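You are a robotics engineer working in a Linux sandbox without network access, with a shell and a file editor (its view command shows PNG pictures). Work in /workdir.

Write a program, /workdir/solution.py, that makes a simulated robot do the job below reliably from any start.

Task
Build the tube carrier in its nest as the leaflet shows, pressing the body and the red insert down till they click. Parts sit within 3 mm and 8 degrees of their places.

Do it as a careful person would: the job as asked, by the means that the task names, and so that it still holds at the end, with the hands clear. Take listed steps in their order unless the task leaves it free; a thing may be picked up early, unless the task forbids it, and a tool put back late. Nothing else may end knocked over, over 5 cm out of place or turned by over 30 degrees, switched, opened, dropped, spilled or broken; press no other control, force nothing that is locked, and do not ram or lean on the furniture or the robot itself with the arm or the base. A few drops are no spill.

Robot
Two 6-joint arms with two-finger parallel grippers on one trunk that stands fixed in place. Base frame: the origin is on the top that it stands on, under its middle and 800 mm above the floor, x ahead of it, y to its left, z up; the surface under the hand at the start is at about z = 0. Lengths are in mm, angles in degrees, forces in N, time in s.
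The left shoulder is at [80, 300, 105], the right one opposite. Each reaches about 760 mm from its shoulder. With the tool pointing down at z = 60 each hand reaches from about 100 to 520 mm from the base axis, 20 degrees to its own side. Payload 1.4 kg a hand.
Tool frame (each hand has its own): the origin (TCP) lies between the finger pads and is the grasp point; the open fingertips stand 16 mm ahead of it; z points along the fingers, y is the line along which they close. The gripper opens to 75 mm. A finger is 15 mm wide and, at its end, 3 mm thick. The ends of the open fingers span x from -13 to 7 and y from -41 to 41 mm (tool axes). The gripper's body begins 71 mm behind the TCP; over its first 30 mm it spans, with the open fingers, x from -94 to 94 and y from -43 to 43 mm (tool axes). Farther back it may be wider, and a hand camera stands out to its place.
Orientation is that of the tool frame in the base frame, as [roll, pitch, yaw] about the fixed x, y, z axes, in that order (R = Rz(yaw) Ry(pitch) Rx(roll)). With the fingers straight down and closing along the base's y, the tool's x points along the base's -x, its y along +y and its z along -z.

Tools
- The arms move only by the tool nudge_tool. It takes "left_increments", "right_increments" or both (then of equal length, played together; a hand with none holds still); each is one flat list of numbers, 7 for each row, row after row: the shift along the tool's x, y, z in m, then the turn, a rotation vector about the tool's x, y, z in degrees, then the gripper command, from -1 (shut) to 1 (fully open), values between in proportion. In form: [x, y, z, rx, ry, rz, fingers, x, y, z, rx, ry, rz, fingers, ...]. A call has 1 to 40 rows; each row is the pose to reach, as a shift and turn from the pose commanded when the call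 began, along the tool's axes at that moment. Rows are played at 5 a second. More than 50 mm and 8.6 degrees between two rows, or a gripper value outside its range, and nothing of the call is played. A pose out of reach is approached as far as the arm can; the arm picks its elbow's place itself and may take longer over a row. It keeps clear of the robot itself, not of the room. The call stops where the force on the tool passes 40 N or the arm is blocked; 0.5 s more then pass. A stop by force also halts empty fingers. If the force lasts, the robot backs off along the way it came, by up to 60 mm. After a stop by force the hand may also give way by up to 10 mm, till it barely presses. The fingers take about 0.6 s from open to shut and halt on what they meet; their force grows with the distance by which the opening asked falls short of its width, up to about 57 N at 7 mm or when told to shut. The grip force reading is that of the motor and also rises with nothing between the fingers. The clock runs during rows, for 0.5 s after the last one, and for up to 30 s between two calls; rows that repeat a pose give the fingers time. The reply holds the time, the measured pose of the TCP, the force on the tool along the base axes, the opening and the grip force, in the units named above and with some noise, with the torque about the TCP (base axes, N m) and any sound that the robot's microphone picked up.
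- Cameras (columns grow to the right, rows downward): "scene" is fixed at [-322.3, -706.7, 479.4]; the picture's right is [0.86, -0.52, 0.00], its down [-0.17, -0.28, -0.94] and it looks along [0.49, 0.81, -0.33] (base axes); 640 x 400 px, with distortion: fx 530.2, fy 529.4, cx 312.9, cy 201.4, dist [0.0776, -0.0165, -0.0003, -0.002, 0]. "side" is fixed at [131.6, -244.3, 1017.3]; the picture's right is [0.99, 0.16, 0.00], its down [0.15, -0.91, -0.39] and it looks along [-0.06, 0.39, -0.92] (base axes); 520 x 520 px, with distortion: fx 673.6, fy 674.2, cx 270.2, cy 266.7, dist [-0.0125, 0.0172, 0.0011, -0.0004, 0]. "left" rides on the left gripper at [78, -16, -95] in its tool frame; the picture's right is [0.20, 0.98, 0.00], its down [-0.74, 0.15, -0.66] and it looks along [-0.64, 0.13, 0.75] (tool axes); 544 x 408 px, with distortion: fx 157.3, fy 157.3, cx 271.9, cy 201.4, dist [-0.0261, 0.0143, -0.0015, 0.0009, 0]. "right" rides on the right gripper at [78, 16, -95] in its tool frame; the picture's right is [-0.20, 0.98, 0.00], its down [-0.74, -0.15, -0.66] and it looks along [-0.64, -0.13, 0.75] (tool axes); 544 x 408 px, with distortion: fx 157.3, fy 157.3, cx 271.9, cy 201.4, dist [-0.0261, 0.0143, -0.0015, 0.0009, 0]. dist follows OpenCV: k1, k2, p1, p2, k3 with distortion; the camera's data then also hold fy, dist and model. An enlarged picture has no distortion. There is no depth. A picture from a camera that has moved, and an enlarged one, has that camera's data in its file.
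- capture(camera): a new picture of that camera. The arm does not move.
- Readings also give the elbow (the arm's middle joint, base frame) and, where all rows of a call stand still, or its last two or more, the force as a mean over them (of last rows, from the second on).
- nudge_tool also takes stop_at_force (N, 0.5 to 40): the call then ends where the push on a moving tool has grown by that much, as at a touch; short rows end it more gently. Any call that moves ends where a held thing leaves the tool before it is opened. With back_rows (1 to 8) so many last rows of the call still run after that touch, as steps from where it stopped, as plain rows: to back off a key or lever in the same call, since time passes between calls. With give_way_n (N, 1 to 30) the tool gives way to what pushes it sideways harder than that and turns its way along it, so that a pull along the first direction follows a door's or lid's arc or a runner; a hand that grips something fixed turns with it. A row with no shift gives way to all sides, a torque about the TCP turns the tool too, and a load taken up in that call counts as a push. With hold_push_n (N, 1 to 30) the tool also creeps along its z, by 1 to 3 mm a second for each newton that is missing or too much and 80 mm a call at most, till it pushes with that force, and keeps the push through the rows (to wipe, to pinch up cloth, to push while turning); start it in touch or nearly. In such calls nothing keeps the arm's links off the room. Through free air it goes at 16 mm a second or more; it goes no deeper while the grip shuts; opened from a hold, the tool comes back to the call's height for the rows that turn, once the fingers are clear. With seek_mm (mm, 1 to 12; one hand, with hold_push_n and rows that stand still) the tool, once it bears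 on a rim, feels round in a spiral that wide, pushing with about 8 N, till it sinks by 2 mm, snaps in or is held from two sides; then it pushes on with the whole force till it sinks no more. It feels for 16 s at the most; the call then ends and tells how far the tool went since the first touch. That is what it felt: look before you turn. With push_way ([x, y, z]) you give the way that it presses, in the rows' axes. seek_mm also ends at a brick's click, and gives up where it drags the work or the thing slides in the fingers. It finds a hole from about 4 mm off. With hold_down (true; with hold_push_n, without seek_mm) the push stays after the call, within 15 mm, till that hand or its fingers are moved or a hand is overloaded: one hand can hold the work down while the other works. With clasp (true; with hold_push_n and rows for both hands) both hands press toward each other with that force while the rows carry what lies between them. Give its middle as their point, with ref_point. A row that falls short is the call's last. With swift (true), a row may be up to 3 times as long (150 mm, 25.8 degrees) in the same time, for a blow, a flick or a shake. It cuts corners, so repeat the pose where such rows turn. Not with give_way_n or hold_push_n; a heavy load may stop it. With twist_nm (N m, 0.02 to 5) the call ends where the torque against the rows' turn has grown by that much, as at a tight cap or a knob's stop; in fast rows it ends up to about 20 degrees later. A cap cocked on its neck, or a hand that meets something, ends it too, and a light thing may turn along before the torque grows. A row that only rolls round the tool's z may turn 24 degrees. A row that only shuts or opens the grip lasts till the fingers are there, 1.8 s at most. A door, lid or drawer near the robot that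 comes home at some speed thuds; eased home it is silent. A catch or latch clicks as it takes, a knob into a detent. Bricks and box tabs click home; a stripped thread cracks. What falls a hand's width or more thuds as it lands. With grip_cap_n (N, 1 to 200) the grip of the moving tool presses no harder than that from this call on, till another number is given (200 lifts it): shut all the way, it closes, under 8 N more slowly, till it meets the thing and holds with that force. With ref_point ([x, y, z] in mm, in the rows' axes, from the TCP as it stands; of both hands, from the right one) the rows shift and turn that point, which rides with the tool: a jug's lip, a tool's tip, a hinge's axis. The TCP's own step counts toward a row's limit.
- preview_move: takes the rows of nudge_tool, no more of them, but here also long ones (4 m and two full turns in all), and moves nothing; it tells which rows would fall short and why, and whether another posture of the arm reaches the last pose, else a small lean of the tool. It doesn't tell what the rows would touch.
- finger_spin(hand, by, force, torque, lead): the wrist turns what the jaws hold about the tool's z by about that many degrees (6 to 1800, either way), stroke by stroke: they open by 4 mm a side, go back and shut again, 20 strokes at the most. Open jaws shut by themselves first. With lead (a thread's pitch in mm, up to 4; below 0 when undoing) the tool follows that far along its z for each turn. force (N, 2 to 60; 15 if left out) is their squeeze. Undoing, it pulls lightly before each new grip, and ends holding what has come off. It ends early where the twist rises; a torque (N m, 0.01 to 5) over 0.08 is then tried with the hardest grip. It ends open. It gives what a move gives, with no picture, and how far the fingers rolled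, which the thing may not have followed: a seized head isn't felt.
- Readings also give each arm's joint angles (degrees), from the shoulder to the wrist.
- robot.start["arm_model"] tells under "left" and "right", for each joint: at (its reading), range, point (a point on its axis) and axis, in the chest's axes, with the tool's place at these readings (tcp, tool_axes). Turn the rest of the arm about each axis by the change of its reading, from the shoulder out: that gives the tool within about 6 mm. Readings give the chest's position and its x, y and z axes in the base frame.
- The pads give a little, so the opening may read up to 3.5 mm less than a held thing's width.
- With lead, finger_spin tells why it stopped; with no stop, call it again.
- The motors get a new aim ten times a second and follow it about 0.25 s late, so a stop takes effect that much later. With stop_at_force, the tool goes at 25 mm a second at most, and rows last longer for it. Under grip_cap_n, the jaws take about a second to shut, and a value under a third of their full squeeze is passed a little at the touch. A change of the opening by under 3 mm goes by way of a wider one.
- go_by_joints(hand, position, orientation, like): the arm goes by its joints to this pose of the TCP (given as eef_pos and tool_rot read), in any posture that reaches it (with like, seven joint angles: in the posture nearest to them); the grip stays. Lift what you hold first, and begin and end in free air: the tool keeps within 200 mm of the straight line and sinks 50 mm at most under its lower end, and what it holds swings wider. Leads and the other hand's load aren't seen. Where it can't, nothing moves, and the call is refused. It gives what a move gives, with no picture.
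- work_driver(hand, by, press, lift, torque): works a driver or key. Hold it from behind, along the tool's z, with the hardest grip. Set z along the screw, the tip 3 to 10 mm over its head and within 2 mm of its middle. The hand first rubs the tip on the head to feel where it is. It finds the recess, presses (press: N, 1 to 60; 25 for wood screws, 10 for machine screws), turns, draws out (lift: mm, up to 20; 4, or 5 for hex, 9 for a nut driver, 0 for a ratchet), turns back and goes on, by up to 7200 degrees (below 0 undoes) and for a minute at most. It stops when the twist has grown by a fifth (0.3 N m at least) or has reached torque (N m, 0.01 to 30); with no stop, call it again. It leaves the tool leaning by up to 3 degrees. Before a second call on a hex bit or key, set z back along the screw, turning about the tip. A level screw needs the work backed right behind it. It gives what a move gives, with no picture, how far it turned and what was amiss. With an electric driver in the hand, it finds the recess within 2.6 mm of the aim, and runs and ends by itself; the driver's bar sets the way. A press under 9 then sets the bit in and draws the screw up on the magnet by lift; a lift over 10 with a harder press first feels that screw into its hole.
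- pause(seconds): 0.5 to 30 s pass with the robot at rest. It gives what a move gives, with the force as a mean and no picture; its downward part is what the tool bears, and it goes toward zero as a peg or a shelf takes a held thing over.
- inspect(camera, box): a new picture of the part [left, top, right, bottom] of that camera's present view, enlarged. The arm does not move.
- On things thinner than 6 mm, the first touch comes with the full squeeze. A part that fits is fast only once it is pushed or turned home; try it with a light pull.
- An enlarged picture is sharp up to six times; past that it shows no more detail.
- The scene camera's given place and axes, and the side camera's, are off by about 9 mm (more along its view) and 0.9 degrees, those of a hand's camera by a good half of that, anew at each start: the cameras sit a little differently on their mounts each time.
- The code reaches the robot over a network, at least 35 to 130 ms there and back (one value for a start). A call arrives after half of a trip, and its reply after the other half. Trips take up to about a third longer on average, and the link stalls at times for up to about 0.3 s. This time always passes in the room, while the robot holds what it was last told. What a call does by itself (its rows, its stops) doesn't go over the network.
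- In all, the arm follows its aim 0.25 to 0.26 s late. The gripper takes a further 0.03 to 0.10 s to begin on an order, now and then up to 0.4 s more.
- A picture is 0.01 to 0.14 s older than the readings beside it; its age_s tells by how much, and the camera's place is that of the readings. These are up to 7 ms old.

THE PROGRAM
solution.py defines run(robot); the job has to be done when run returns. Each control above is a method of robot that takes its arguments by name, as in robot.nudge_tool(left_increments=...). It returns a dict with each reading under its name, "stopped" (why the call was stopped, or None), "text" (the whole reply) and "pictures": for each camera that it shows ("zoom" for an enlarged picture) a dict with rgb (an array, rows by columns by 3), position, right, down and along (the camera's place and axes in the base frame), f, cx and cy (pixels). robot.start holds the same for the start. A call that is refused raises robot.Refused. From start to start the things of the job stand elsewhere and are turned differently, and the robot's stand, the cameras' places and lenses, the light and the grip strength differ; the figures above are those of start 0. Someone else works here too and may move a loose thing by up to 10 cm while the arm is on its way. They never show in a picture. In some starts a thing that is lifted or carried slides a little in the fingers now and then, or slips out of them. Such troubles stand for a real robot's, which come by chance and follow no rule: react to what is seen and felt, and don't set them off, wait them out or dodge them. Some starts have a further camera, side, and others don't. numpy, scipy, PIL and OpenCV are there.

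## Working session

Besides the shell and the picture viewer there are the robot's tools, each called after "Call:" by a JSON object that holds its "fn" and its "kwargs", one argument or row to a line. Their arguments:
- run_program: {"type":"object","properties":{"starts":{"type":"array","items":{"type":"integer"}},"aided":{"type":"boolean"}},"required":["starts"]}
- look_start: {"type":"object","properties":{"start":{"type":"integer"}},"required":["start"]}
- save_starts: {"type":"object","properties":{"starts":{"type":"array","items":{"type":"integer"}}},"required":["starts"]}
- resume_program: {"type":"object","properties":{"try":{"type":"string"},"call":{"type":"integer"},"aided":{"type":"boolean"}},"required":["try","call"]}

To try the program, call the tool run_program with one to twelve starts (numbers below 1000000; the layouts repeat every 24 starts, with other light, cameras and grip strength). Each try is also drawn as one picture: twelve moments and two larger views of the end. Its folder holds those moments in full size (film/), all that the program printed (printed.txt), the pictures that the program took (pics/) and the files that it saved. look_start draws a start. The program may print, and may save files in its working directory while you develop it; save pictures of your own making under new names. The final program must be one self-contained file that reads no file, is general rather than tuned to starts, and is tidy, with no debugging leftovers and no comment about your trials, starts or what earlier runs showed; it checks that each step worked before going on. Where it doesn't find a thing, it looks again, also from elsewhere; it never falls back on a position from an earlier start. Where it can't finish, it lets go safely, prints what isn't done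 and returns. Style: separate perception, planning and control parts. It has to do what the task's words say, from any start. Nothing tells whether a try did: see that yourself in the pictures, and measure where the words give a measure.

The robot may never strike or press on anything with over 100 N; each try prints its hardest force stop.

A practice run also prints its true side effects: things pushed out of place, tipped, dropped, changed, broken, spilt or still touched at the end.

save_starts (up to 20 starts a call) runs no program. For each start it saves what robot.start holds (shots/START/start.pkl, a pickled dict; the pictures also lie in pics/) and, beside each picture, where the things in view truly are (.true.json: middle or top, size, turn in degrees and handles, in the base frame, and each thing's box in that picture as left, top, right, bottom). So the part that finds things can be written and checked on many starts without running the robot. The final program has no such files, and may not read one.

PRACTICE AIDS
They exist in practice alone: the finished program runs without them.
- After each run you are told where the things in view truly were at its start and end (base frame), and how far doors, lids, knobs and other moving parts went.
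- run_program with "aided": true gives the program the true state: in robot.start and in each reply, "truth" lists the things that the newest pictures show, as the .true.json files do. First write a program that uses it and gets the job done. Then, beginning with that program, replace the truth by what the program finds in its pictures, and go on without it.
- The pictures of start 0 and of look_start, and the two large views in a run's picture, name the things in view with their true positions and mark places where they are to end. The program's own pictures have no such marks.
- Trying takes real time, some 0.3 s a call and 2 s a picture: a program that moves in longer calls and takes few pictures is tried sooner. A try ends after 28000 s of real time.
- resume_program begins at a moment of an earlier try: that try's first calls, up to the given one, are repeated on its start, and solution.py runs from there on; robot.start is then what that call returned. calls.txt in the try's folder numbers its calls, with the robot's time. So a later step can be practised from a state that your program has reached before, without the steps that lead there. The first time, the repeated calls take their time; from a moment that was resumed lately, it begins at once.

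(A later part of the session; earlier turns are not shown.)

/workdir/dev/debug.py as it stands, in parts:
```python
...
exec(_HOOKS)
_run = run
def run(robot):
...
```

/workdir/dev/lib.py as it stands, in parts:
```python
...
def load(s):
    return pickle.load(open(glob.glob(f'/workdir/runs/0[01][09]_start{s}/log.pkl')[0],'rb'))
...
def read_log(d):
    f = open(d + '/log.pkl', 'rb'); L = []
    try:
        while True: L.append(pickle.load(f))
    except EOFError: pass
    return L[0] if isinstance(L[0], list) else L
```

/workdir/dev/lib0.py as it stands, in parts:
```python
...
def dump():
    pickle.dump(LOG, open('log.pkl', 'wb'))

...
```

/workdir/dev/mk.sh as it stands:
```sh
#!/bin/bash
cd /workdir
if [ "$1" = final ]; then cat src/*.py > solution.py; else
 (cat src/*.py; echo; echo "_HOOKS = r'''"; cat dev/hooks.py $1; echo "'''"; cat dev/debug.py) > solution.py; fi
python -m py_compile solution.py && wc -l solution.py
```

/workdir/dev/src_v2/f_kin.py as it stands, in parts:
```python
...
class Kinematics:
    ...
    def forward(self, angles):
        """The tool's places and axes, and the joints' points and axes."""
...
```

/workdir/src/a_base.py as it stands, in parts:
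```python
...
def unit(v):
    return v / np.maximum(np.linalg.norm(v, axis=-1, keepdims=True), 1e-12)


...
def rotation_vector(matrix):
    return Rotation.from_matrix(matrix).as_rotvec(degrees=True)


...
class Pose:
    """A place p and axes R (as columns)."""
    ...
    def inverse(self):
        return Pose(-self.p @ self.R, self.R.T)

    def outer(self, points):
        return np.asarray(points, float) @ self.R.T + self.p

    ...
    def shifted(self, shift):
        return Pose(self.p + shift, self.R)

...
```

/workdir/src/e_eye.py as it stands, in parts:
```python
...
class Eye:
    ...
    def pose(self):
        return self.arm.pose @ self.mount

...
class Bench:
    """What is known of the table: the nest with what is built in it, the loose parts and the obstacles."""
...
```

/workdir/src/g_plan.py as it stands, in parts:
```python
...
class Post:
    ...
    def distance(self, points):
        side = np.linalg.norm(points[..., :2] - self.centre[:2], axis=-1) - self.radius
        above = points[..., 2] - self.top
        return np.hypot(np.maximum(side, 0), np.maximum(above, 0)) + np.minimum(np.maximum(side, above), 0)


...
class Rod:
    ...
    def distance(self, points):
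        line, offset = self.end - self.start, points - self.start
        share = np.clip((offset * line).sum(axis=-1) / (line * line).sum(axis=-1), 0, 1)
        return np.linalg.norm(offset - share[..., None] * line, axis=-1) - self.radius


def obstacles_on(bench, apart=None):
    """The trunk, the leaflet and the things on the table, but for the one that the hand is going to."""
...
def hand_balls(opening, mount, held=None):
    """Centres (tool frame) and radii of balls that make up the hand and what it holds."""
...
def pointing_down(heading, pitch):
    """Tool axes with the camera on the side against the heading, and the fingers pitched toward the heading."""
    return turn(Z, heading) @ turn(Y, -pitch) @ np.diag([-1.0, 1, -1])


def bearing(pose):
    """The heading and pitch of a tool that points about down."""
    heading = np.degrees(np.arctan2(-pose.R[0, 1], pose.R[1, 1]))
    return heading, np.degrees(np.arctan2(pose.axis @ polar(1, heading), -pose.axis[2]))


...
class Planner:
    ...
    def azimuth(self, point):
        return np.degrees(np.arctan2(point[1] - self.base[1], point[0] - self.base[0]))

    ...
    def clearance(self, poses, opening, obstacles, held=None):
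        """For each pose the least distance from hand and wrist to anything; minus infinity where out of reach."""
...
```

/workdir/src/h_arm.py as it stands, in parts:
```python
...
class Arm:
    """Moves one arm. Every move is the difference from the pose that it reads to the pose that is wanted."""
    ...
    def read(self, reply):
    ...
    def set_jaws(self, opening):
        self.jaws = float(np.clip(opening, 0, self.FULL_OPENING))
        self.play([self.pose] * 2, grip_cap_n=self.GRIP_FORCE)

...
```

View /workdir/dev/a.png

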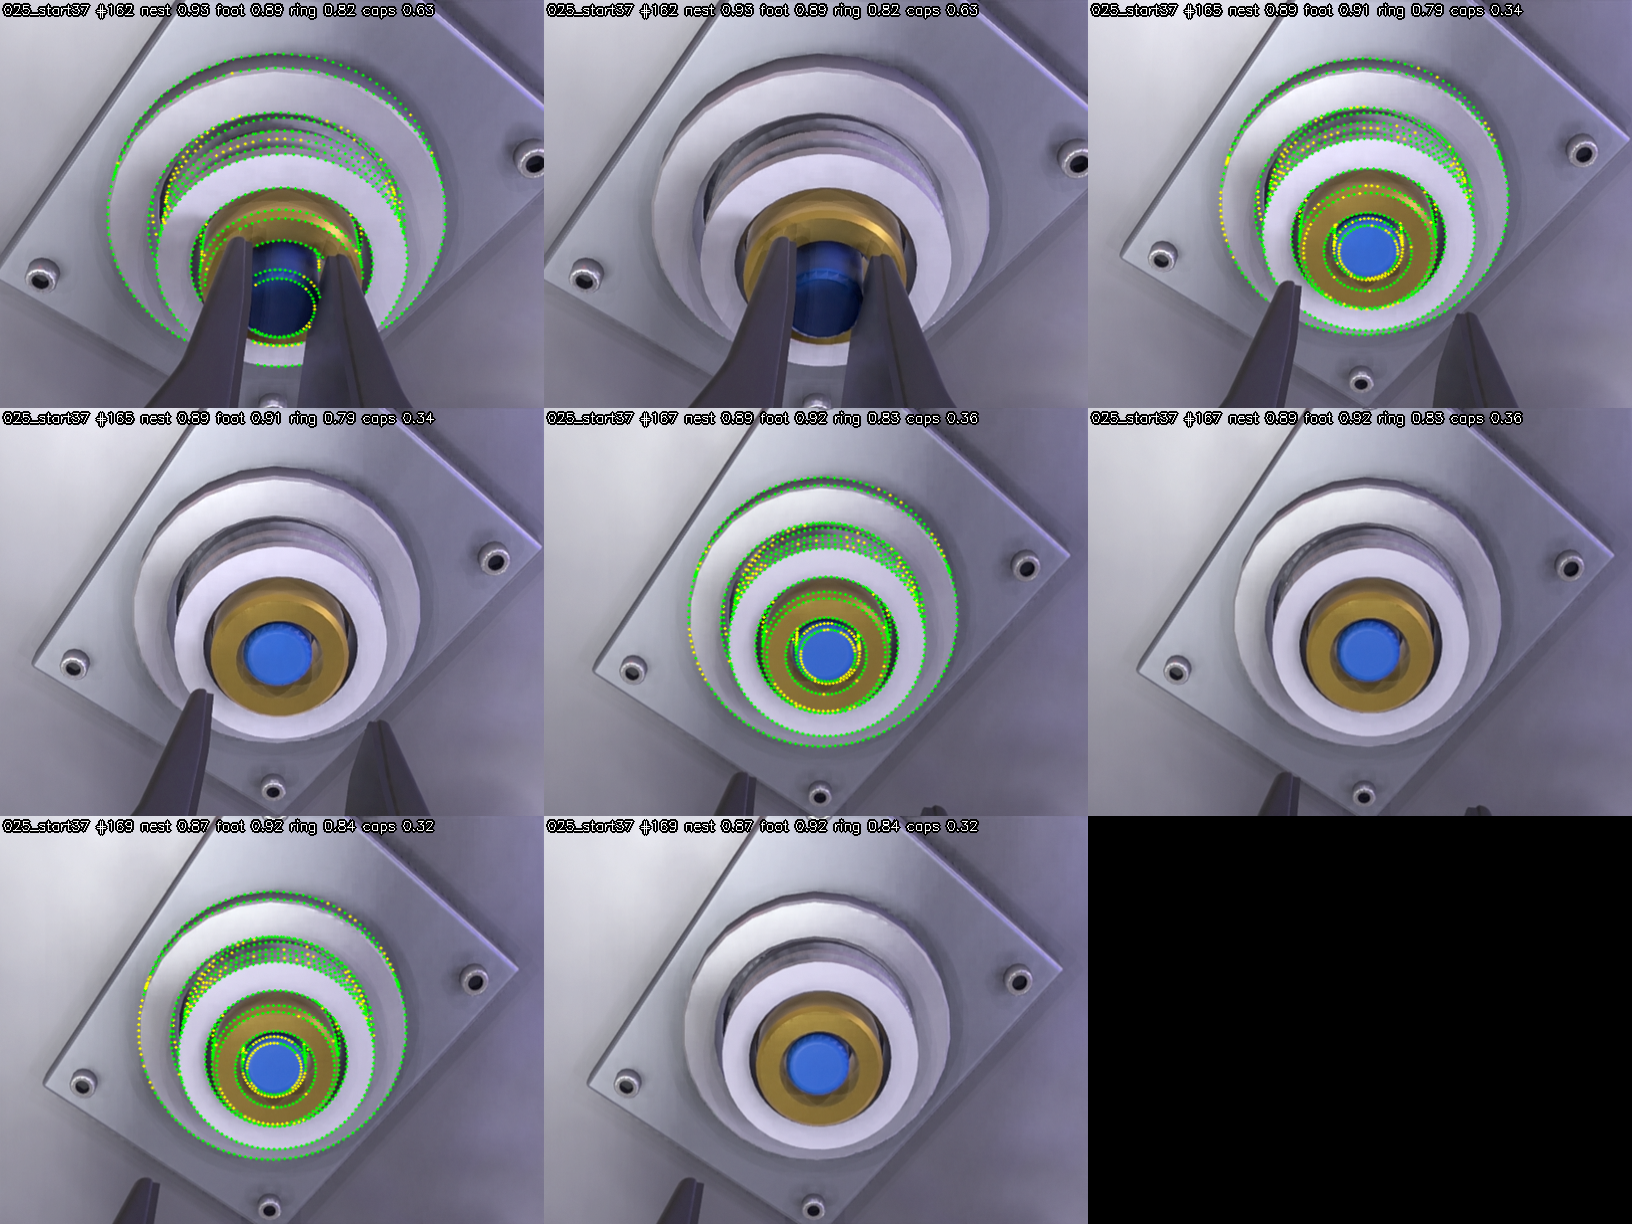

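```bash
cd /workdir; cat runs/025_start20/printed.txt | cut -c1-200; grep -v '      truth' runs/025_start20/trace.txt | awk '/#14[0-9] /,/#19[0-9] /' | grep -v '^== \(find\|survey\|fetch\)\|mount' | cut -c1-220 | head -80
```

```text
Not put in: insert (the nest is not as expected).
row 14 (left hand): the force on the tool changed by as muc
#160 stopped in row 16 (left hand): the force on the tool changed by as muc
#251 snap
#303 snap
#314 pop
SABOTAGE pop after 8 1
#526 !! put_in: the nest is not as expected
#529 !! put_in: the nest is not as expected
#533 stopped in row 10 (left hand): the force on the tool changed by as muc
#560 !! put_in: the nest is not as expected
#563 !! put_in: the nest is not as expected
#566 !! put_in: the nest is not as expected
#566 !! add: the nest is not as expected
#569 stopped in row 11 (left hand): the force on the tool changed by as muc
END calls 572 pics 164 t 691 real 1467 cpu 251 mem 175
  #140 look capsule p[229.  -21.5  11.4] lean[57.2  2.4] sup 0.79 in tool [48.6 -0.5 79.9]
   #141 t172 l n3 d[27.6 -0.3 42.2] g28  -> p[226.6 -22.1  57.6] F[ 1.2 -0.3 -0.1] op27.9 
   #142 t173 l n1 d[1.9 0.3 2.3] g28  -> p[225.8 -21.5  54.5] F[0.  0.  0.6] op27.9 
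  #143 look capsule p[230.5 -21.4  10. ] lean[57.2  2.6] sup 0.81 in tool [20.1 -0.2 39.9]
   #144 t174 l n1 d[ 6.8 -0.1 12.6] g28  -> p[226.2 -22.2  39.9] F[-0.2 -1.   0.3] op27.9 
   #145 t175 l n1 d[-0.9  0.4  0.2] g28  -> p[226.7 -22.1  40.1] F[ 1.1  0.4 -0.3] op27.9 
   #146 t176 l n1 d[-0.5  0.3  0.2] g28  -> p[227.  -22.2  40.1] F[-0.1  0.6  0.6] op27.9 
  #147 look capsule p[230.8 -20.6  10.5] lean[57.2  2.7] sup 0.78 in tool [12.8  1.3 27. ]
   #148 t177 l n1 d[0.6 0.9 2. ] g28  -> p[227.7 -20.4  37.5] F[ 0.9 -0.1 -0.6] op27.9 
  #149 look capsule p[231.6 -20.6  10.3] lean[57.2  2.9] sup 0.77 in tool [11.5 -0.5 25. ]
   #150 t181 l n14 d[13.7 -0.6 22.9] g28 feel -> p[226.8 -20.9  21.4] F[-0.3  0.3  0.1] op27.9 {'stopped': "stopped in row 14 (left hand): the force on the tool changed by as much as was asked; the commanded pose now lie
   #151 t182 l n1 d[-0.8  0.  -1.3] g28  -> p[227.5 -20.4  21.5] F[-0.1 -0.3 -0.7] op27.9 
  #152 look capsule p[232.3 -20.6   9.7] lean[57.2  2.9] sup 0.73 in tool [ 2.3 -0.4 12.5]
   #153 t183 l n1 d[-0.6 -0.5  0.4] g28  -> p[228.  -20.2  21.4] F[-0.5  0.7  0.3] op27.9 
   #154 t185 l n2 d[0. 0. 0.] g0  -> p[227.9 -20.5  22.2] F[-0.7  0.3  0.1] op10.5 
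  shut True op 10.5 want 11.8 upright pitch -56
   #155 t186 l n2 d[-10.9   0.1 -16.8] g0  -> p[227.5 -20.2  39.3] F[-0.5 -0.4  0.2] op10.5 
  #156 look  || held capsule p[-7.   0.1 18.1] lean[47.  -0.5] sup 0.64
   #157 t188 l n4 d[-35.5   1.  -55.3] g0  -> p[229.1 -20.  105. ] F[-0.1  1.3  0.4] op10.5 
== set_down  #157 t188
   #158 t194 l n19 d[  9.9 240.6  -1.7] g0  -> p[211.4 220.1 103.8] F[ 0.9 -0.3  0.7] op10.5 
   #159 t196 l n4 d[-34.8   0.4  48.9] g0  -> p[209.8 220.   45.9] F[-0.3 -0.6  0.4] op10.5 
   #160 t199 l n28 d[-31.9   0.4  44.8] g0 feel -> p[209.6 217.8  23.8] F[0.8 1.2 0.7] op10.4 {'stopped': "stopped in row 16 (left hand): the force on the tool changed by as much as was asked; the commanded pose now lies
   #161 t201 l n2 d[ 0. -0.  0.] g22  -> p[209.4 219.   23.4] F[-1.1  0.1  0. ] op22.5 
   #162 t202 l n5 d[ 48.   -0.1 -66. ] g22  -> p[209.3 217.6 103.2] F[ 0.6 -0.5 -1.6] op22.5 
== pick capsule #162 t202
== get_over capsule #162 t202
  way [173.5 -30.4 105.  -39.9   0. ] clear 35 merit 17 open 28
   #163 t212 l n33 d[ 5.5 -0.3  1.7] g28  -> p[212.  213.5 107.4] F[-0.1 -0.9  0.4] op27.6 
  #165 recognise near [209.6 212.6  11.1] -> capsule p[207.7 210.3   2.3] lean[1.1 0.9] sup 0.80 axis [ 0.2  0.2 10. ] mid [207.8 210.4   8.2] ev 6
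  #166 identify [('body', 0.96), ('foot', 0.95)] [142. 160.   0.] -> body p[143.  162.4   4.9] lean[0.4 1.8] sup 0.91
  refreshed trunk trunk p[0. 0. 0.] lean[0. 0.] sup 0.00 clutter [] leaflet [289.  302.5   2.3]
  way [173.2 -31.2 105.  -40.1   0.5] clear 37 merit 17 open 28
   #167 t222 l n1 d[-1.9 -4.6  2.4] g28  -> p[207.2 210.8 105. ] F[ 0.7 -1.4  0.4] op27.6 
== grip  #167 t222
  #168 look capsule p[208.1 210.    2.1] lean[1.  0.9] sup 0.79 in tool [ -0.5   2.  102.9]
   #169 t224 l n3 d[-0.5  1.7 54.9] g28  -> p[208.  210.6  51.9] F[ 0.4 -0.6 -0.5] op27.6 
   #170 t224 l n1 d[-0.5  0.5  1.8] g28  -> p[209.  209.6  49.4] F[ 0.3 -0.1 -0.3] op27.6 
   #171 t225 l n1 d[ 0.4  0.1 -0.7] g28  -> p[208.8 210.3  49.6] F[ 0.4 -0.3  0.3] op27.6 
  #172 look capsule p[207.8 211.7   2.7] lean[0.9 1.8] sup 0.71 in tool [ 2.   0.2 46.9]
   #173 t226 l n1 d[ 1.1  0.3 11.9] g28  -> p[206.7 211.7  38.5] F[ 0.4 -1.   1. ] op27.6 
   #174 t227 l n1 d[-0.2  1.1  0.8] g28  -> p[207.6 211.1  37.1] F[-0.6  1.   0.1] op27.6 
   #175 t228 l n1 d[ 0.3  0.7 -0.6] g28  -> p[208.2 212.3  36.6] F[-0.1 -0.3 -0.4] op27.6 
  #176 look capsule p[208.3 211.5   2.2] lean[-0.1  2.1] sup 0.79 in tool [-0.7  0.5 34.4]
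   #177 t229 l n1 d[-0.5  0.3  1.9] g28  -> p[209.4 211.3  36.2] F[-0.1 -0.1 -0.6] op27.6 
   #178 t230 l n1 d[ 0.4 -0.3  1.5] g28  -> p[208.8 212.1  34.6] F[-0.4  0.4  0. ] op27.6 
  #179 look capsule p[208.  211.7   3. ] lean[-0.3  3.2] sup 0.77 in tool [ 0.1 -0.4 31.6]
   #180 t232 l n5 d[-0.4 -0.4  9.6] g28 feel -> p[209.3 211.8  25.1] F[-0.3 -0.5  0.3] op27.6 
   #181 t233 l n1 d[-0.  -0.6  0.1] g28  -> p[208.6 211.2  25.2] F[-0.3  0.7  0.4] op27.6 
  #182 look capsule p[207.7 211.3   2.9] lean[-0.4  3.2] sup 0.78 in tool [ 0.5 -0.5 22.3]
   #183 t235 l n2 d[-0. -0.  0.] g0  -> p[207.4 211.7  23.8] F[-0.7  0.3  0.7] op10.7 
  shut True op 10.7 want 11.8 upright pitch -3
   #184 t236 l n2 d[  1.1  -0.2 -20. ] g0  -> p[208.  211.7  42.1] F[-0.4 -0.2  0.2] op10.7 
  #185 look  || held capsule p[-0.1  0.2 21.8] lean[ 3.2 -0.3] sup 0.66
   #186 t238 l n4 d[  0.   -1.5 -62.9] g0  -> p[206.3 212.5 105. ] F[ 0.6  0.4 -1.9] op10.7 
== place capsule #186 t238
   #187 t240 l n8 d[-132.4 -125.7    3.1] g0  -> p[131.6  46.9 104.9] F[ 0.6 -1.5  1.2] op10.7 
== put_in capsule #187 t240
  #188 look nest p[126.3  44.4  12.2] lean[0.6 2. ] sup 0.91 | foot [-0.2  0.6  0. ] 0.91 | ring [0.5 0.6 9. ] 0.80 || held capsule p[-0.1  0.1 21.5] lean[ 3.2 -0.3] sup 0.69 at [ 3.6  0.  71.2] lean [0.1 0.1]
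   #189 t242 l n2 d[ 1.  -1.5 30.3] g0  -> p[128.2  45.7  77.6] F[-0.3  0.   0.9] op10.7 
   #190 t243 l n1 d[0.3 0.5 2.9] g0  -> p[127.8  46.2  74.9] F[-0.7 -0.4  0.7] op10.7 
```

```bash
cd /workdir; awk '/#29[5-9] /,/#37[0-9] /' runs/025_start20/trace.txt | grep -v '^== \(find\|survey\|fetch\)\|mount' | sed 's/truth foot/T f/; s/ring\[[^]]*\] capsule\[[^]]*\]//' | awk '/T f/{if($0==last)next; last=$0}1' | cut -c1-200 | head -130
```

```text
  #295 look nest p[126.2  44.8  13.2] lean[1.  1.8] sup 0.92 | foot [-0.6 -0.1 -0. ] 0.66 | body [-0.1 -0.5 17. ] 0.88 || held insert p[ 1.6 -0.3 38.6] lean[0.1 0.3] sup 0.69 at [ 0.8 -0.5 52.2] lean 
   #296 t345 l n1 d[ 0.7 -0.4  1.7] g0  -> p[128.9  46.6 102.8] F[ 0.5 -0.1  1.1] op25.7 
      T f[133.0, 50.0, 15.0]  body[133.0, 50.0, 38.0] insert[133.0, 50.0, 71.0]
  #297 look nest p[125.9  44.6  13.1] lean[0.9 2. ] sup 0.90 | foot [-0.1 -0.5 -0. ] 0.76 | body [-0.1 -0.5 17. ] 0.87 || held insert p[ 1.5 -0.3 38.7] lean[0.1 0.3] sup 0.69 at [ 0.1  0.3 51.1] lean 
   #298 t347 l n1 d[-0.3 -0.5  1.6] g0  -> p[129.1  46.7 101.4] F[-0.4  0.5 -0.5] op25.7 
      T f[133.0, 50.0, 15.0]  body[133.0, 50.0, 38.0] insert[133.0, 50.0, 70.0]
   #299 t348 l n1 d[-0.3 -0.7  0.2] g0  -> p[128.7  46.4 101.4] F[ 0.1  0.4 -0.1] op25.7 
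  #300 look nest p[126.3  44.9  13. ] lean[0.9 1.9] sup 0.91 | foot [-0.1 -0.5 -0. ] 0.78 | body [-0.1 -0.5 17. ] 0.86 || held insert p[ 1.5 -0.3 38.7] lean[0.1 0.4] sup 0.71 at [-0.4 -0.1 49.7] lean 
   #301 t352 l n12 d[-0.8 -0.2 23.2] g0 feel -> p[128.3  45.   78.7] F[0.2 0.2 2.2] op25.7 
      T f[133.0, 49.0, 14.0]  body[133.0, 49.0, 38.0] insert[132.0, 49.0, 47.0]
  #302 look nest p[126.5  44.9  12.8] lean[0.8 1.9] sup 0.96 | foot [-0.1 -0.7 -0. ] 0.81 | body [-0.1 -0.8 17. ] 0.95 || held insert p[ 1.5 -0.3 38.7] lean[0.1 0.3] sup 0.76 at [-0.6 -0.8 27.2] lean 
   #303 t353 l n1 d[-0. -0.  4.] g0  -> p[128.3  44.5  77.1] F[ 1.  -0.3  3.1] op25.7 {'heard': 'snap'}
      T f[133.0, 49.0, 15.0]  body[133.0, 49.0, 38.0] insert[133.0, 49.0, 46.0]
   #304 t354 l n1 d[-0.9  0.4 -3.1] g0  -> p[128.8  45.   77.2] F[0.  0.1 1.9] op25.7 
   #305 t354 l n1 d[-0.1 -0.1 10. ] g0  -> p[128.3  44.6  76.7] F[ 0.7 -1.   9.4] op25.7 
      T f[133.0, 49.0, 14.0]  body[133.0, 49.0, 37.0] insert[133.0, 49.0, 46.0]
   #306 t355 l n1 d[ 0. -0.  0.] g0  -> p[128.6  44.6  76.6] F[-0.4  0.8  7.1] op25.7 
   #307 t356 l n1 d[0. 0. 0.] g0  -> p[128.8  44.6  76.6] F[-0.2  0.2  7.3] op25.7 
   #308 t357 l n1 d[0. 0. 0.] g0  -> p[128.8  43.8  76.9] F[0.2 1.3 6.8] op25.7 
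      T f[133.0, 49.0, 15.0]  body[133.0, 49.0, 38.0] insert[133.0, 48.0, 46.0]
   #309 t358 l n1 d[-0.  0. -0.] g0  -> p[129.6  43.4  76.8] F[0.  1.5 6.5] op25.7 
      T f[133.0, 49.0, 15.0]  body[133.0, 48.0, 38.0] insert[133.0, 48.0, 46.0]
   #310 t358 l n1 d[0. 0. 0.] g0  -> p[128.6  42.5  77. ] F[-0.1  0.2  6.7] op25.7 
      T f[133.0, 49.0, 15.0]  body[133.0, 48.0, 38.0] insert[133.0, 48.0, 47.0]
   #311 t359 l n1 d[ 0. -0.  0.] g0  -> p[128.6  42.   77.1] F[-0.7  0.6  8.4] op25.7 
      T f[133.0, 49.0, 15.0]  body[133.0, 48.0, 38.0] insert[133.0, 47.0, 47.0]
   #312 t360 l n1 d[0. 0. 0.] g0  -> p[128.5  41.5  77.2] F[0.3 0.7 8.7] op25.7 
      T f[133.0, 49.0, 15.0]  body[133.0, 47.0, 38.0] insert[133.0, 47.0, 47.0]
   #313 t361 l n1 d[-0.  0.  0.] g0  -> p[128.4  41.1  77.4] F[ 1.1  0.7 10.8] op25.7 
   #314 t361 l n1 d[ 0.  0. -0.] g0  -> p[128.4  41.3  77.5] F[0.4 0.3 7.1] op25.7 {'heard': 'pop'}
      T f[133.0, 49.0, 15.0]  body[133.0, 48.0, 38.0] insert[133.0, 47.0, 47.0]
SABOTAGE pop after 8 1
   #315 t362 l n2 d[-0. -0.  0.] g0  -> p[128.3  44.9  76.7] F[ 1.4 -0.1  7.3] op25.7 
      T f[133.0, 49.0, 14.0]  body[132.0, 49.0, 37.0] insert[132.0, 49.0, 46.0]
   #316 t363 l n1 d[-1.1  0.7 -7.3] g0  -> p[129.4  45.1  77.2] F[0.1 0.  0.5] op25.7 
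      T f[133.0, 49.0, 15.0]  body[132.0, 49.0, 38.0] insert[132.0, 49.0, 46.0]
   #317 t364 l n1 d[ 0.1  0.  -5.5] g0  -> p[129.2  44.8  79.2] F[-0.5  1.1 -0.7] op25.7 
      T f[133.0, 49.0, 15.0]  body[133.0, 48.0, 39.0] insert[133.0, 48.0, 48.0]
   #318 t365 l n1 d[-0. -0.  4.] g0  -> p[129.9  44.8  78.1] F[-0.3 -0.5  3. ] op25.7 
      T f[133.0, 49.0, 14.0]  body[133.0, 49.0, 39.0] insert[133.0, 49.0, 47.0]
   #319 t366 l n1 d[-0. -0.  4.] g0  -> p[129.8  44.6  77.1] F[-0.9  0.2  6.4] op25.7 
      T f[133.0, 49.0, 14.0]  body[133.0, 48.0, 37.0] insert[133.0, 48.0, 46.0]
   #320 t366 l n1 d[-0. -0.  4.] g0  -> p[129.6  44.5  76.9] F[ 0.4 -1.1  8.3] op25.7 
   #321 t367 l n1 d[-0. -0.  4.] g0  -> p[129.4  44.5  76.7] F[ 0.5 -1.5 11.9] op25.7 
      T f[133.0, 49.0, 14.0]  body[133.0, 48.0, 37.0] insert[133.0, 49.0, 46.0]
   #322 t368 l n1 d[-0. -0.  4.] g0  -> p[129.1  44.2  76.2] F[ 0.6 -1.7 14.6] op25.7 
      T f[133.0, 49.0, 14.0]  body[133.0, 49.0, 37.0] insert[133.0, 49.0, 46.0]
   #323 t369 l n1 d[-0. -0.  4.] g0  -> p[129.   44.5  76. ] F[ 0.3 -1.5 17.5] op25.7 
   #324 t370 l n1 d[-0.  0.  4.] g0  -> p[128.8  44.7  75.8] F[ 0.3 -0.9 17.9] op25.7 
      T f[132.0, 49.0, 14.0]  body[133.0, 49.0, 37.0] insert[133.0, 49.0, 46.0]
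   #325 t370 l n1 d[0. 0. 4.] g0  -> p[127.8  44.7  75.7] F[ 0.7 -0.4 20.7] op25.7 
   #326 t371 l n1 d[0. 0. 4.] g0  -> p[128.2  44.7  75.3] F[ 1.5  0.6 23.3] op25.7 
   #327 t372 l n1 d[0. 0. 4.] g0  -> p[128.   45.1  74.7] F[ 0.9  0.5 25.7] op25.7 
   #328 t373 l n1 d[0. 0. 4.] g0  -> p[128.   46.1  73.5] F[ 1.1  0.3 27.9] op25.7 
   #329 t374 l n1 d[0. 0. 4.] g0  -> p[127.5  46.7  71.8] F[ 1.8  1.2 30.2] op25.7 
   #330 t374 l n2 d[ -1.    0.7 -30.3] g0  -> p[128.6  44.6  76.4] F[0.7 1.2 9.7] op25.7 
      T f[132.0, 49.0, 14.0]  body[133.0, 48.0, 37.0] insert[133.0, 48.0, 46.0]
   #331 t375 l n1 d[ 0.2  0.9 -9.8] g0  -> p[129.8  44.4  77.1] F[-1.4  1.   1.8] op25.7 
      T f[133.0, 49.0, 15.0]  body[133.0, 48.0, 38.0] insert[133.0, 48.0, 46.0]
   #332 t376 l n1 d[ 1.7 -0.4 -1.8] g0  -> p[129.1  44.3  77. ] F[-0.2  0.   2.3] op25.7 
   #333 t377 l n1 d[ 0.1 -0.2 -2.3] g0  -> p[130.2  44.7  77. ] F[-1.4  1.7  1.5] op25.7 
   #334 t378 l n1 d[ 2.2  0.2 -1.5] g0  -> p[129.8  44.9  77.4] F[ 1.3 -2.   0.5] op25.7 
      T f[132.0, 49.0, 15.0]  body[133.0, 48.0, 38.0] insert[133.0, 48.0, 46.0]
   #335 t378 l n1 d[ 0. -0. -7.] g0  -> p[128.4  45.9  80.7] F[ 0.3  0.1 -0.9] op25.7 
      T f[132.0, 49.0, 15.0]  body[132.0, 49.0, 41.0] insert[132.0, 49.0, 50.0]
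   #336 t379 l n1 d[-0.1  0.   4. ] g0  -> p[128.7  45.4  80.3] F[ 0.9 -0.7 -0.3] op25.7 
      T f[132.0, 49.0, 15.0]  body[132.0, 49.0, 41.0] insert[132.0, 49.0, 49.0]
   #337 t380 l n1 d[-0.  0.  4.] g0  -> p[128.   45.4  77.9] F[ 0.2 -0.3  3.3] op25.7 
      T f[132.0, 49.0, 14.0]  body[132.0, 50.0, 38.0] insert[132.0, 50.0, 47.0]
   #338 t381 l n1 d[-0.  0.  4.] g0  -> p[128.1  45.2  76.9] F[ 0.5 -0.8  6.4] op25.7 
      T f[132.0, 49.0, 14.0]  body[132.0, 50.0, 37.0] insert[132.0, 49.0, 46.0]
   #339 t382 l n1 d[-0.  0.  4.] g0  -> p[128.1  45.2  76.6] F[-0.1 -0.7  8.5] op25.7 
   #340 t382 l n1 d[-0.  0.  4.] g0  -> p[127.8  45.3  76.4] F[ 0.3  0.1 11.2] op25.7 
      T f[132.0, 49.0, 14.0]  body[132.0, 50.0, 37.0] insert[132.0, 50.0, 46.0]
   #341 t383 l n1 d[-0.  0.  4.] g0  -> p[128.3  45.9  76.2] F[ 0.4 -0.6 11.3] op25.7 
   #342 t384 l n1 d[0. 0. 4.] g0  -> p[128.1  46.1  76. ] F[ 1.8 -0.6 15.9] op25.7 
   #343 t385 l n1 d[0.  0.1 4. ] g0  -> p[127.3  45.8  75.8] F[ 1.2 -0.6 19. ] op25.7 
   #344 t386 l n1 d[0.  0.1 4. ] g0  -> p[127.3  46.   75.6] F[ 1.6 -1.4 21.3] op25.7 
   #345 t386 l n1 d[0.  0.1 4. ] g0  -> p[127.2  46.1  75.4] F[ 1.1  0.2 23.2] op25.7 
      T f[132.0, 50.0, 14.0]  body[132.0, 50.0, 37.0] insert[132.0, 50.0, 46.0]
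   #346 t387 l n1 d[0.1 0.1 4. ] g0  -> p[126.9  47.   74.1] F[ 1.9 -0.9 25.5] op25.7 
   #347 t388 l n1 d[0.  0.1 4. ] g0  -> p[126.3  47.6  73.6] F[ 1.6  0.8 28.1] op25.7 
   #348 t389 l n2 d[ -1.2   0.3 -28.1] g0  -> p[127.4  46.1  76.1] F[-0.1  2.   8.2] op25.7 
   #349 t390 l n1 d[ 1.3  0.9 -8.3] g0  -> p[127.8  46.7  76.9] F[-0.2  2.3  2.8] op25.7 
   #350 t390 l n1 d[ 1.7  1.3 -2.9] g0  -> p[128.1  47.6  77.4] F[0.8 0.3 0.9] op25.7 
      T f[132.0, 50.0, 15.0]  body[132.0, 51.0, 38.0] insert[132.0, 51.0, 46.0]
   #351 t392 l n2 d[0. 0. 0.] g38  -> p[128.9  48.8  74.6] F[-0.1 -0.1 -1. ] op37.8 
   #352 t393 l n2 d[  0.2  -0.1 -30. ] g38  -> p[128.4  50.6 102.1] F[-0.1  0.6 -0.5] op37.8 
== recover  #352 t393
   #353 t394 l n2 d[0. 0. 0.] g50  -> p[129.1  49.9 102.4] F[ 0.9 -0.4  0.1] op49.7 
== pick insert #353 t394
== get_over insert #353 t394
  #355 recognise near [127.2  45.9  65.8] -> insert p[126.5  47.2  39. ] lean[0.4 1.9] sup 0.80 axis [ 0.1  0.3 10. ] mid [126.6  47.7  53. ] ev 42
  way [260.5 -75.2 107.5 -30.1   1.9] clear 5 merit 5 open 42
   #356 t408 l n11 d[ 0.4 -3.2 -5. ] g42  -> p[128.3  48.6 109.5] F[-0.9 -0.5  0.2] op43.1 
  #358 look nest p[127.3  44.4  11.6] lean[0.6 2.8] sup 0.84 | foot [-0.5  0.2  0. ] 0.70 | body [-0.5  0.3 17. ] 0.54
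  #359 recognise near [126.6  47.7  53. ] -> insert p[126.9  46.8  39. ] lean[1.4 2.3] sup 0.65 axis [ 0.2  0.4 10. ] mid [127.2  47.4  53. ] ev 23
  refreshed trunk trunk p[0. 0. 0.] lean[0. 0.] sup 0.00 clutter [] leaflet [289.  302.5   2.3]
  way [260.9 -75.  107.5 -30.2   2.6] clear 6 merit 6 open 42
   #360 t424 l n1 d[-0.8 -0.4  2.1] g42  -> p[126.6  48.3 107.4] F[ 0.3 -1.   0. ] op43.1 
== grip  #360 t424
  #361 look insert p[127.7  46.7  39.2] lean[1.5 2.5] sup 0.89 in tool [ 2.   2.2 68.2]
   #362 t425 l n1 d[1.  1.5 4.2] g42  -> p[127.6  49.1 104. ] F[-0.2 -0.2  0.2] op43.1 
   #363 t426 l n1 d[0.2 1.  0.8] g42  -> p[129.   48.7 103.8] F[-0.2 -0.2 -0.1] op43.1 
  #364 look insert p[128.1  47.   38.9] lean[1.5 2.3] sup 0.89 in tool [ 1.3  0.2 64.9]
   #365 t427 l n1 d[ 0.7  0.2 13.9] g42  -> p[129.5  47.9  91. ] F[-1.  -0.3  0.1] op43.1 
   #366 t427 l n1 d[ 0.6 -0.4  1.1] g42  -> p[129.1  48.4  89.6] F[ 0.5 -0.5  0.9] op43.1 
  #367 look insert p[128.   46.7  38.8] lean[1.5 2.4] sup 0.87 in tool [ 0.8 -0.3 50.9]
   #368 t428 l n1 d[ 0.2 -0.1  2.4] g42  -> p[128.8  49.2  87.3] F[-0.2 -0.5  0.3] op43.1 
  #369 look insert p[127.8  47.1  38.6] lean[1.5 2.4] sup 0.87 in tool [ 0.3 -0.  48.8]
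   #370 t430 l n6 d[-0.2 -0.  10.3] g42 feel -> p[128.9  48.1  77.2] F[-0.1  0.8 -0.3] op43.1 
```

```bash
cd /workdir; cat > dev/e9.py <<'E'
def _exp(robot):
    arm = Arm(robot, 'left'); out = []
    def preview(poses):
        steps = [arm.pose.inverse() @ p for p in poses]
        rows = [(*s.p / 1000, *rotation_vector(s.R), 2 * arm.jaws / 75 - 1) for s in steps]
        try: return robot.robot.preview_move(left_increments=np.ravel(rows).tolist())
        except robot.Refused as e: return {'text': 'refused %s' % e}
    arm.set_jaws(30)
    P = arm.planner.pose
    for z in (105, 25):
        for far, near in (((-60, 150), (-60, 0)), ((-20, 150), (-20, 0)), ((20, 140), (20, 0)), ((60, 130), (50, -20)), ((130, 110), (0, 0)), ((170, 40), (0, 0)), ((170, -30), (0, -30)), ((170, -70), (0, -70))):
            az = arm.planner.azimuth(np.array(far))
            for roll in range(-120, 121, 30):
                R = pointing_down(az + roll, 0)
                a, b = Pose((*far, z), R), Pose((*near, z), R)
                r = preview([P((230, -20, 125, roll / 2, 0)), P((230, -50, 125, roll, 0)), a.shifted((125 - z) * Z), a, b])
                out.append((z, far, near, roll, az + roll, r['text']))
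    pickle.dump(out, open('prev.pkl', 'wb'))
run = _exp
E
sed -i 's/^_run = run$/_run = run/' dev/debug.py; dev/mk.sh dev/e9.py
```

```text
1732 solution.py
```

Call:
{"fn": "run_program", "kwargs": {
  "starts": [13]
}}

```text
start 13: the program ran to its end; ended at 19 s after 145 calls; force stops 0; side effects: none; picture: runs/026_start13/film.png
truly, at the start (base frame, mm): ribbed carrier foot middle [221.0, 174.0, 9.0], turned 178.0 degrees; brass ballast ring middle [50.0, 174.0, 6.0], turned -54.0 degrees; blue chip capsule middle [0.0, 138.0, 6.0], turned 61.0 degrees; numbered carrier body middle [290.0, 19.0, 15.0], turned -60.0 degrees; red funnel insert middle [104.0, 75.0, 14.0], turned -82.0 degrees; carrier leaflet middle [387.0, 344.0, 133.0], turned -94.0 degrees; red plug middle [377.0, -327.0, 7.0], turned -90.0 degrees; red plug middle [377.0, -263.0, 7.0], turned -90.0 degrees; blue plug middle [377.0, -393.0, 7.0], turned -90.0 degrees; green plug middle [377.0, -197.0, 7.0], turned -90.0 degrees; red lead middle [250.0, -295.0, 3.0]; green plug middle [377.0, -133.0, 7.0], turned -90.0 degrees; green lead middle [250.0, -165.0, 3.0]
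truly, at the end (base frame, mm): ribbed carrier foot middle [221.0, 174.0, 9.0], turned 178.0 degrees; brass ballast ring middle [50.0, 174.0, 6.0], turned -54.0 degrees; blue chip capsule middle [0.0, 138.0, 6.0], turned 61.0 degrees; numbered carrier body middle [290.0, 19.0, 15.0], turned -60.0 degrees; red funnel insert middle [104.0, 75.0, 14.0], turned -82.0 degrees; carrier leaflet middle [387.0, 344.0, 133.0], turned -94.0 degrees; red plug middle [377.0, -327.0, 7.0], turned -90.0 degrees; red plug middle [377.0, -263.0, 7.0], turned -90.0 degrees; blue plug middle [377.0, -393.0, 7.0], turned -90.0 degrees; green plug middle [377.0, -197.0, 7.0], turned -90.0 degrees; red lead middle [250.0, -295.0, 3.0]; green plug middle [377.0, -133.0, 7.0], turned -90.0 degrees; green lead middle [250.0, -165.0, 3.0]

END calls 1 pics 0 t 2 real 73 cpu 2 mem 87
```

```bash
cd /workdir; cat > dev/an33.py <<'E'
exec(open('/workdir/dev/lib.py').read())
import re
out=pickle.load(open('/workdir/runs/026_start13/prev.pkl','rb'))
st=read_log('/workdir/runs/026_start13')[0][2]
class R: start=st
arm=Arm(R,'left'); obs=obstacles_on(Bench())
rows={}
data=[]
for z,far,near,roll,head,t in out:
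    m=re.findall(r'row (\d+): ([^;]*); short by ([\d.]+)',t)
    if not m: c='   ok'
    elif m[0][0]!='5': c='%s%s%3.0f'%(m[0][0],'b' if 'body' in m[0][1] else 'j',float(m[0][2]))
    else:
        a,b=np.array((*far,z),float),np.array((*near,z),float)
        p=b+unit(a-b)*float(m[0][2]); P=Pose(p,pointing_down(head,0))
        cl=arm.planner.clearance([P],30,obs)[0]
        c='%s%4.0f'%(' ' if 'body' in m[0][1] else 'j',cl)
        if 'body' in m[0][1]: data.append((P.p,P.R,cl))
    rows.setdefault((z,far),[]).append(c)
print(' '*18,' '.join('%5d'%r for r in range(-120,121,30)))
for k,v in rows.items(): print('%-18s'%(k,),' '.join(v))
pickle.dump(data,open('/workdir/dev/keep.pkl','wb'))
E
python dev/an33.py
```

```text
                    -120   -90   -60   -30     0    30    60    90   120
(105, (-60, 150))  3j 81 3j102 3j123   -11 3b 65 3b 47 3b 15    15    14
(105, (-20, 150))  3j 67 3j 86     1     7 3b 11 4b 12    18    -3    -5
(105, (20, 140))   3j 55 3j 71    13    15    -1    -4    -4    -3   -12
(105, (60, 130))   3j 45    -7     3     1    -5    -5    -9    -4    -3
(105, (130, 110))  3j 26     5     2    -5    -5    -4   -12    -5 j-inf
(105, (170, 40))   3j 30     4    -5    -4    -5    -6    -7    -4 j-inf
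(105, (170, -30))  3j 52    -6    -5    -5    -5    -5   -13    -5 j-inf
(105, (170, -70))  3j 65    ok    ok    ok    -7    -5    ok    ok j-inf
(25, (-60, 150))   3j 81 3j102 3j123    -8 3b 65 3b 47 3b 15    15    14
(25, (-20, 150))   3j 67 3j 86    -6   -10 3b 11 4b 91     9    12    11
(25, (20, 140))    3j 55 3j 71    16 4b 49 4b 67    -4    -6    -4    -5
(25, (60, 130))    3j 45    13     5    -5    -6    -5    -4    -6    -5
(25, (130, 110))   3j 26    -5    -5    -8    -5    -4    -4   -10 j-inf
(25, (170, 40))    3j 30    -5    -8    -7    -5    -3   -10   -12 j-inf
(25, (170, -30))   3j 52    -8    -6    -6    -3   -10   -14    -3 j-inf
(25, (170, -70))   3j 65    -6    -7   -15   -13    -9    -5    -7 j-inf
```

```bash
cd /workdir; cat >> dev/an33.py <<'E'
c,r=hand_balls(30,arm.eye.mount)
for p,R_,cl in data:
    if cl>3:
        P=Pose(p,R_); w=P.outer(c); d=np.array([o.distance(w)-r for o in obs]); i,j=np.unravel_index(d.argmin(),d.shape)
        ang,ok=arm.kinematics.inverse([P],5); J=arm.kinematics.forward(ang)[2][0]
        print('cl %.0f'%cl,'p',p.round(),'head %.0f'%bearing(P)[0],'obst',i,'d %.0f'%d[i,j],'ball',c[j].round(),'at',w[j].round(),'wrist',J[3].round(),J[4].round(), 'dw %.0f'%obs[2].distance(J[3:5]).min())
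E
python dev/an33.py | tail -20
```

```text
(25, (170, 40))    3j 30    -5    -8    -7    -5    -3   -10   -12 j-inf
(25, (170, -30))   3j 52    -8    -6    -6    -3   -10   -14    -3 j-inf
(25, (170, -70))   3j 65    -6    -7   -15   -13    -9    -5    -7 j-inf
cl 15 p [-60. 139. 105.] head -39 obst 2 d 26 ball [-94. -43. -71.] at [-13.  47. 176.] wrist [-26. 112. 345.] [-42.  76. 271.] dw 57
cl 14 p [-60. 114. 105.] head -9 obst 2 d 38 ball [-44. -29. -86.] at [-21.  79. 191.] wrist [-17. 107. 345.] [-31.  71. 271.] dw 56
cl 7 p [-20. 130. 105.] head -148 obst 2 d 28 ball [-80.  29. -86.] at [-73.  63. 191.] wrist [-57. 107. 345.] [-78.  73. 271.] dw 49
cl 18 p [-20. 137. 105.] head -58 obst 2 d 18 ball [-94. -43. -71.] at [ -7.  34. 176.] wrist [  3. 100. 345.] [ -7.  62. 271.] dw 62
cl 13 p [ 20. 121. 105.] head -164 obst 2 d 30 ball [-80.  29. -86.] at [-49.  71. 191.] wrist [-22. 109. 345.] [-38.  73. 271.] dw 55
cl 15 p [ 20. 136. 105.] head -134 obst 2 d 18 ball [-94.  43. -71.] at [-14.  39. 176.] wrist [-11. 104. 345.] [-24.  67. 271.] dw 57
cl 3 p [ 57.  90. 105.] head -150 obst 2 d 3 ball [-80.  29. -86.] at [  3.  25. 191.] wrist [ 19.  68. 345.] [ 12.  29. 271.] dw 59
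cl 5 p [ 76.  65. 105.] head -160 obst 2 d 5 ball [-80.  29. -86.] at [ 11.  10. 191.] wrist [ 35.  49. 345.] [ 31.  10. 271.] dw 72
cl 4 p [ 92.  22. 105.] head -157 obst 2 d 4 ball [-80. -29. -86.] at [  7.  17. 191.] wrist [ 52.   5. 345.] [ 51. -35. 271.] dw 95
cl 15 p [-60. 144.  25.] head -39 obst 1 d 16 ball [-94. -43. -71.] at [-13.  52.  96.] wrist [-26. 117. 265.] [-42.  81. 191.] dw 57
cl 14 p [-60. 123.  25.] head -9 obst 0 d 22 ball [-71. -39. -47.] at [ 4. 74. 72.] wrist [-17. 116. 265.] [-32.  80. 191.] dw 56
cl 9 p [-20. 148.  25.] head -58 obst 1 d 9 ball [-94. -43. -71.] at [-7. 45. 96.] wrist [  3. 111. 265.] [ -8.  73. 191.] dw 54
cl 12 p [-20. 127.  25.] head -28 obst 0 d 12 ball [-71. -39. -47.] at [24. 59. 72.] wrist [ 19. 106. 265.] [ 11.  68. 191.] dw 58
cl 11 p [-20. 101.  25.] head 2 obst 0 d 11 ball [-19. -39. -47.] at [ 0. 63. 72.] wrist [ 24. 103. 265.] [ 17.  64. 191.] dw 58
cl 16 p [ 20. 130.  25.] head -164 obst 0 d 28 ball [-58.  39. -47.] at [-25.  77.  72.] wrist [-22. 118. 265.] [-39.  82. 191.] dw 58
cl 13 p [ 58. 107.  25.] head -180 obst 0 d 15 ball [-58.  39. -47.] at [ 0. 68. 72.] wrist [ 14. 107. 265.] [  5.  68. 191.] dw 55
cl 5 p [ 60. 127.  25.] head -150 obst 1 d 5 ball [-94.  43. -71.] at [-0. 42. 96.] wrist [ 22. 105. 265.] [ 14.  66. 191.] dw 58
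```

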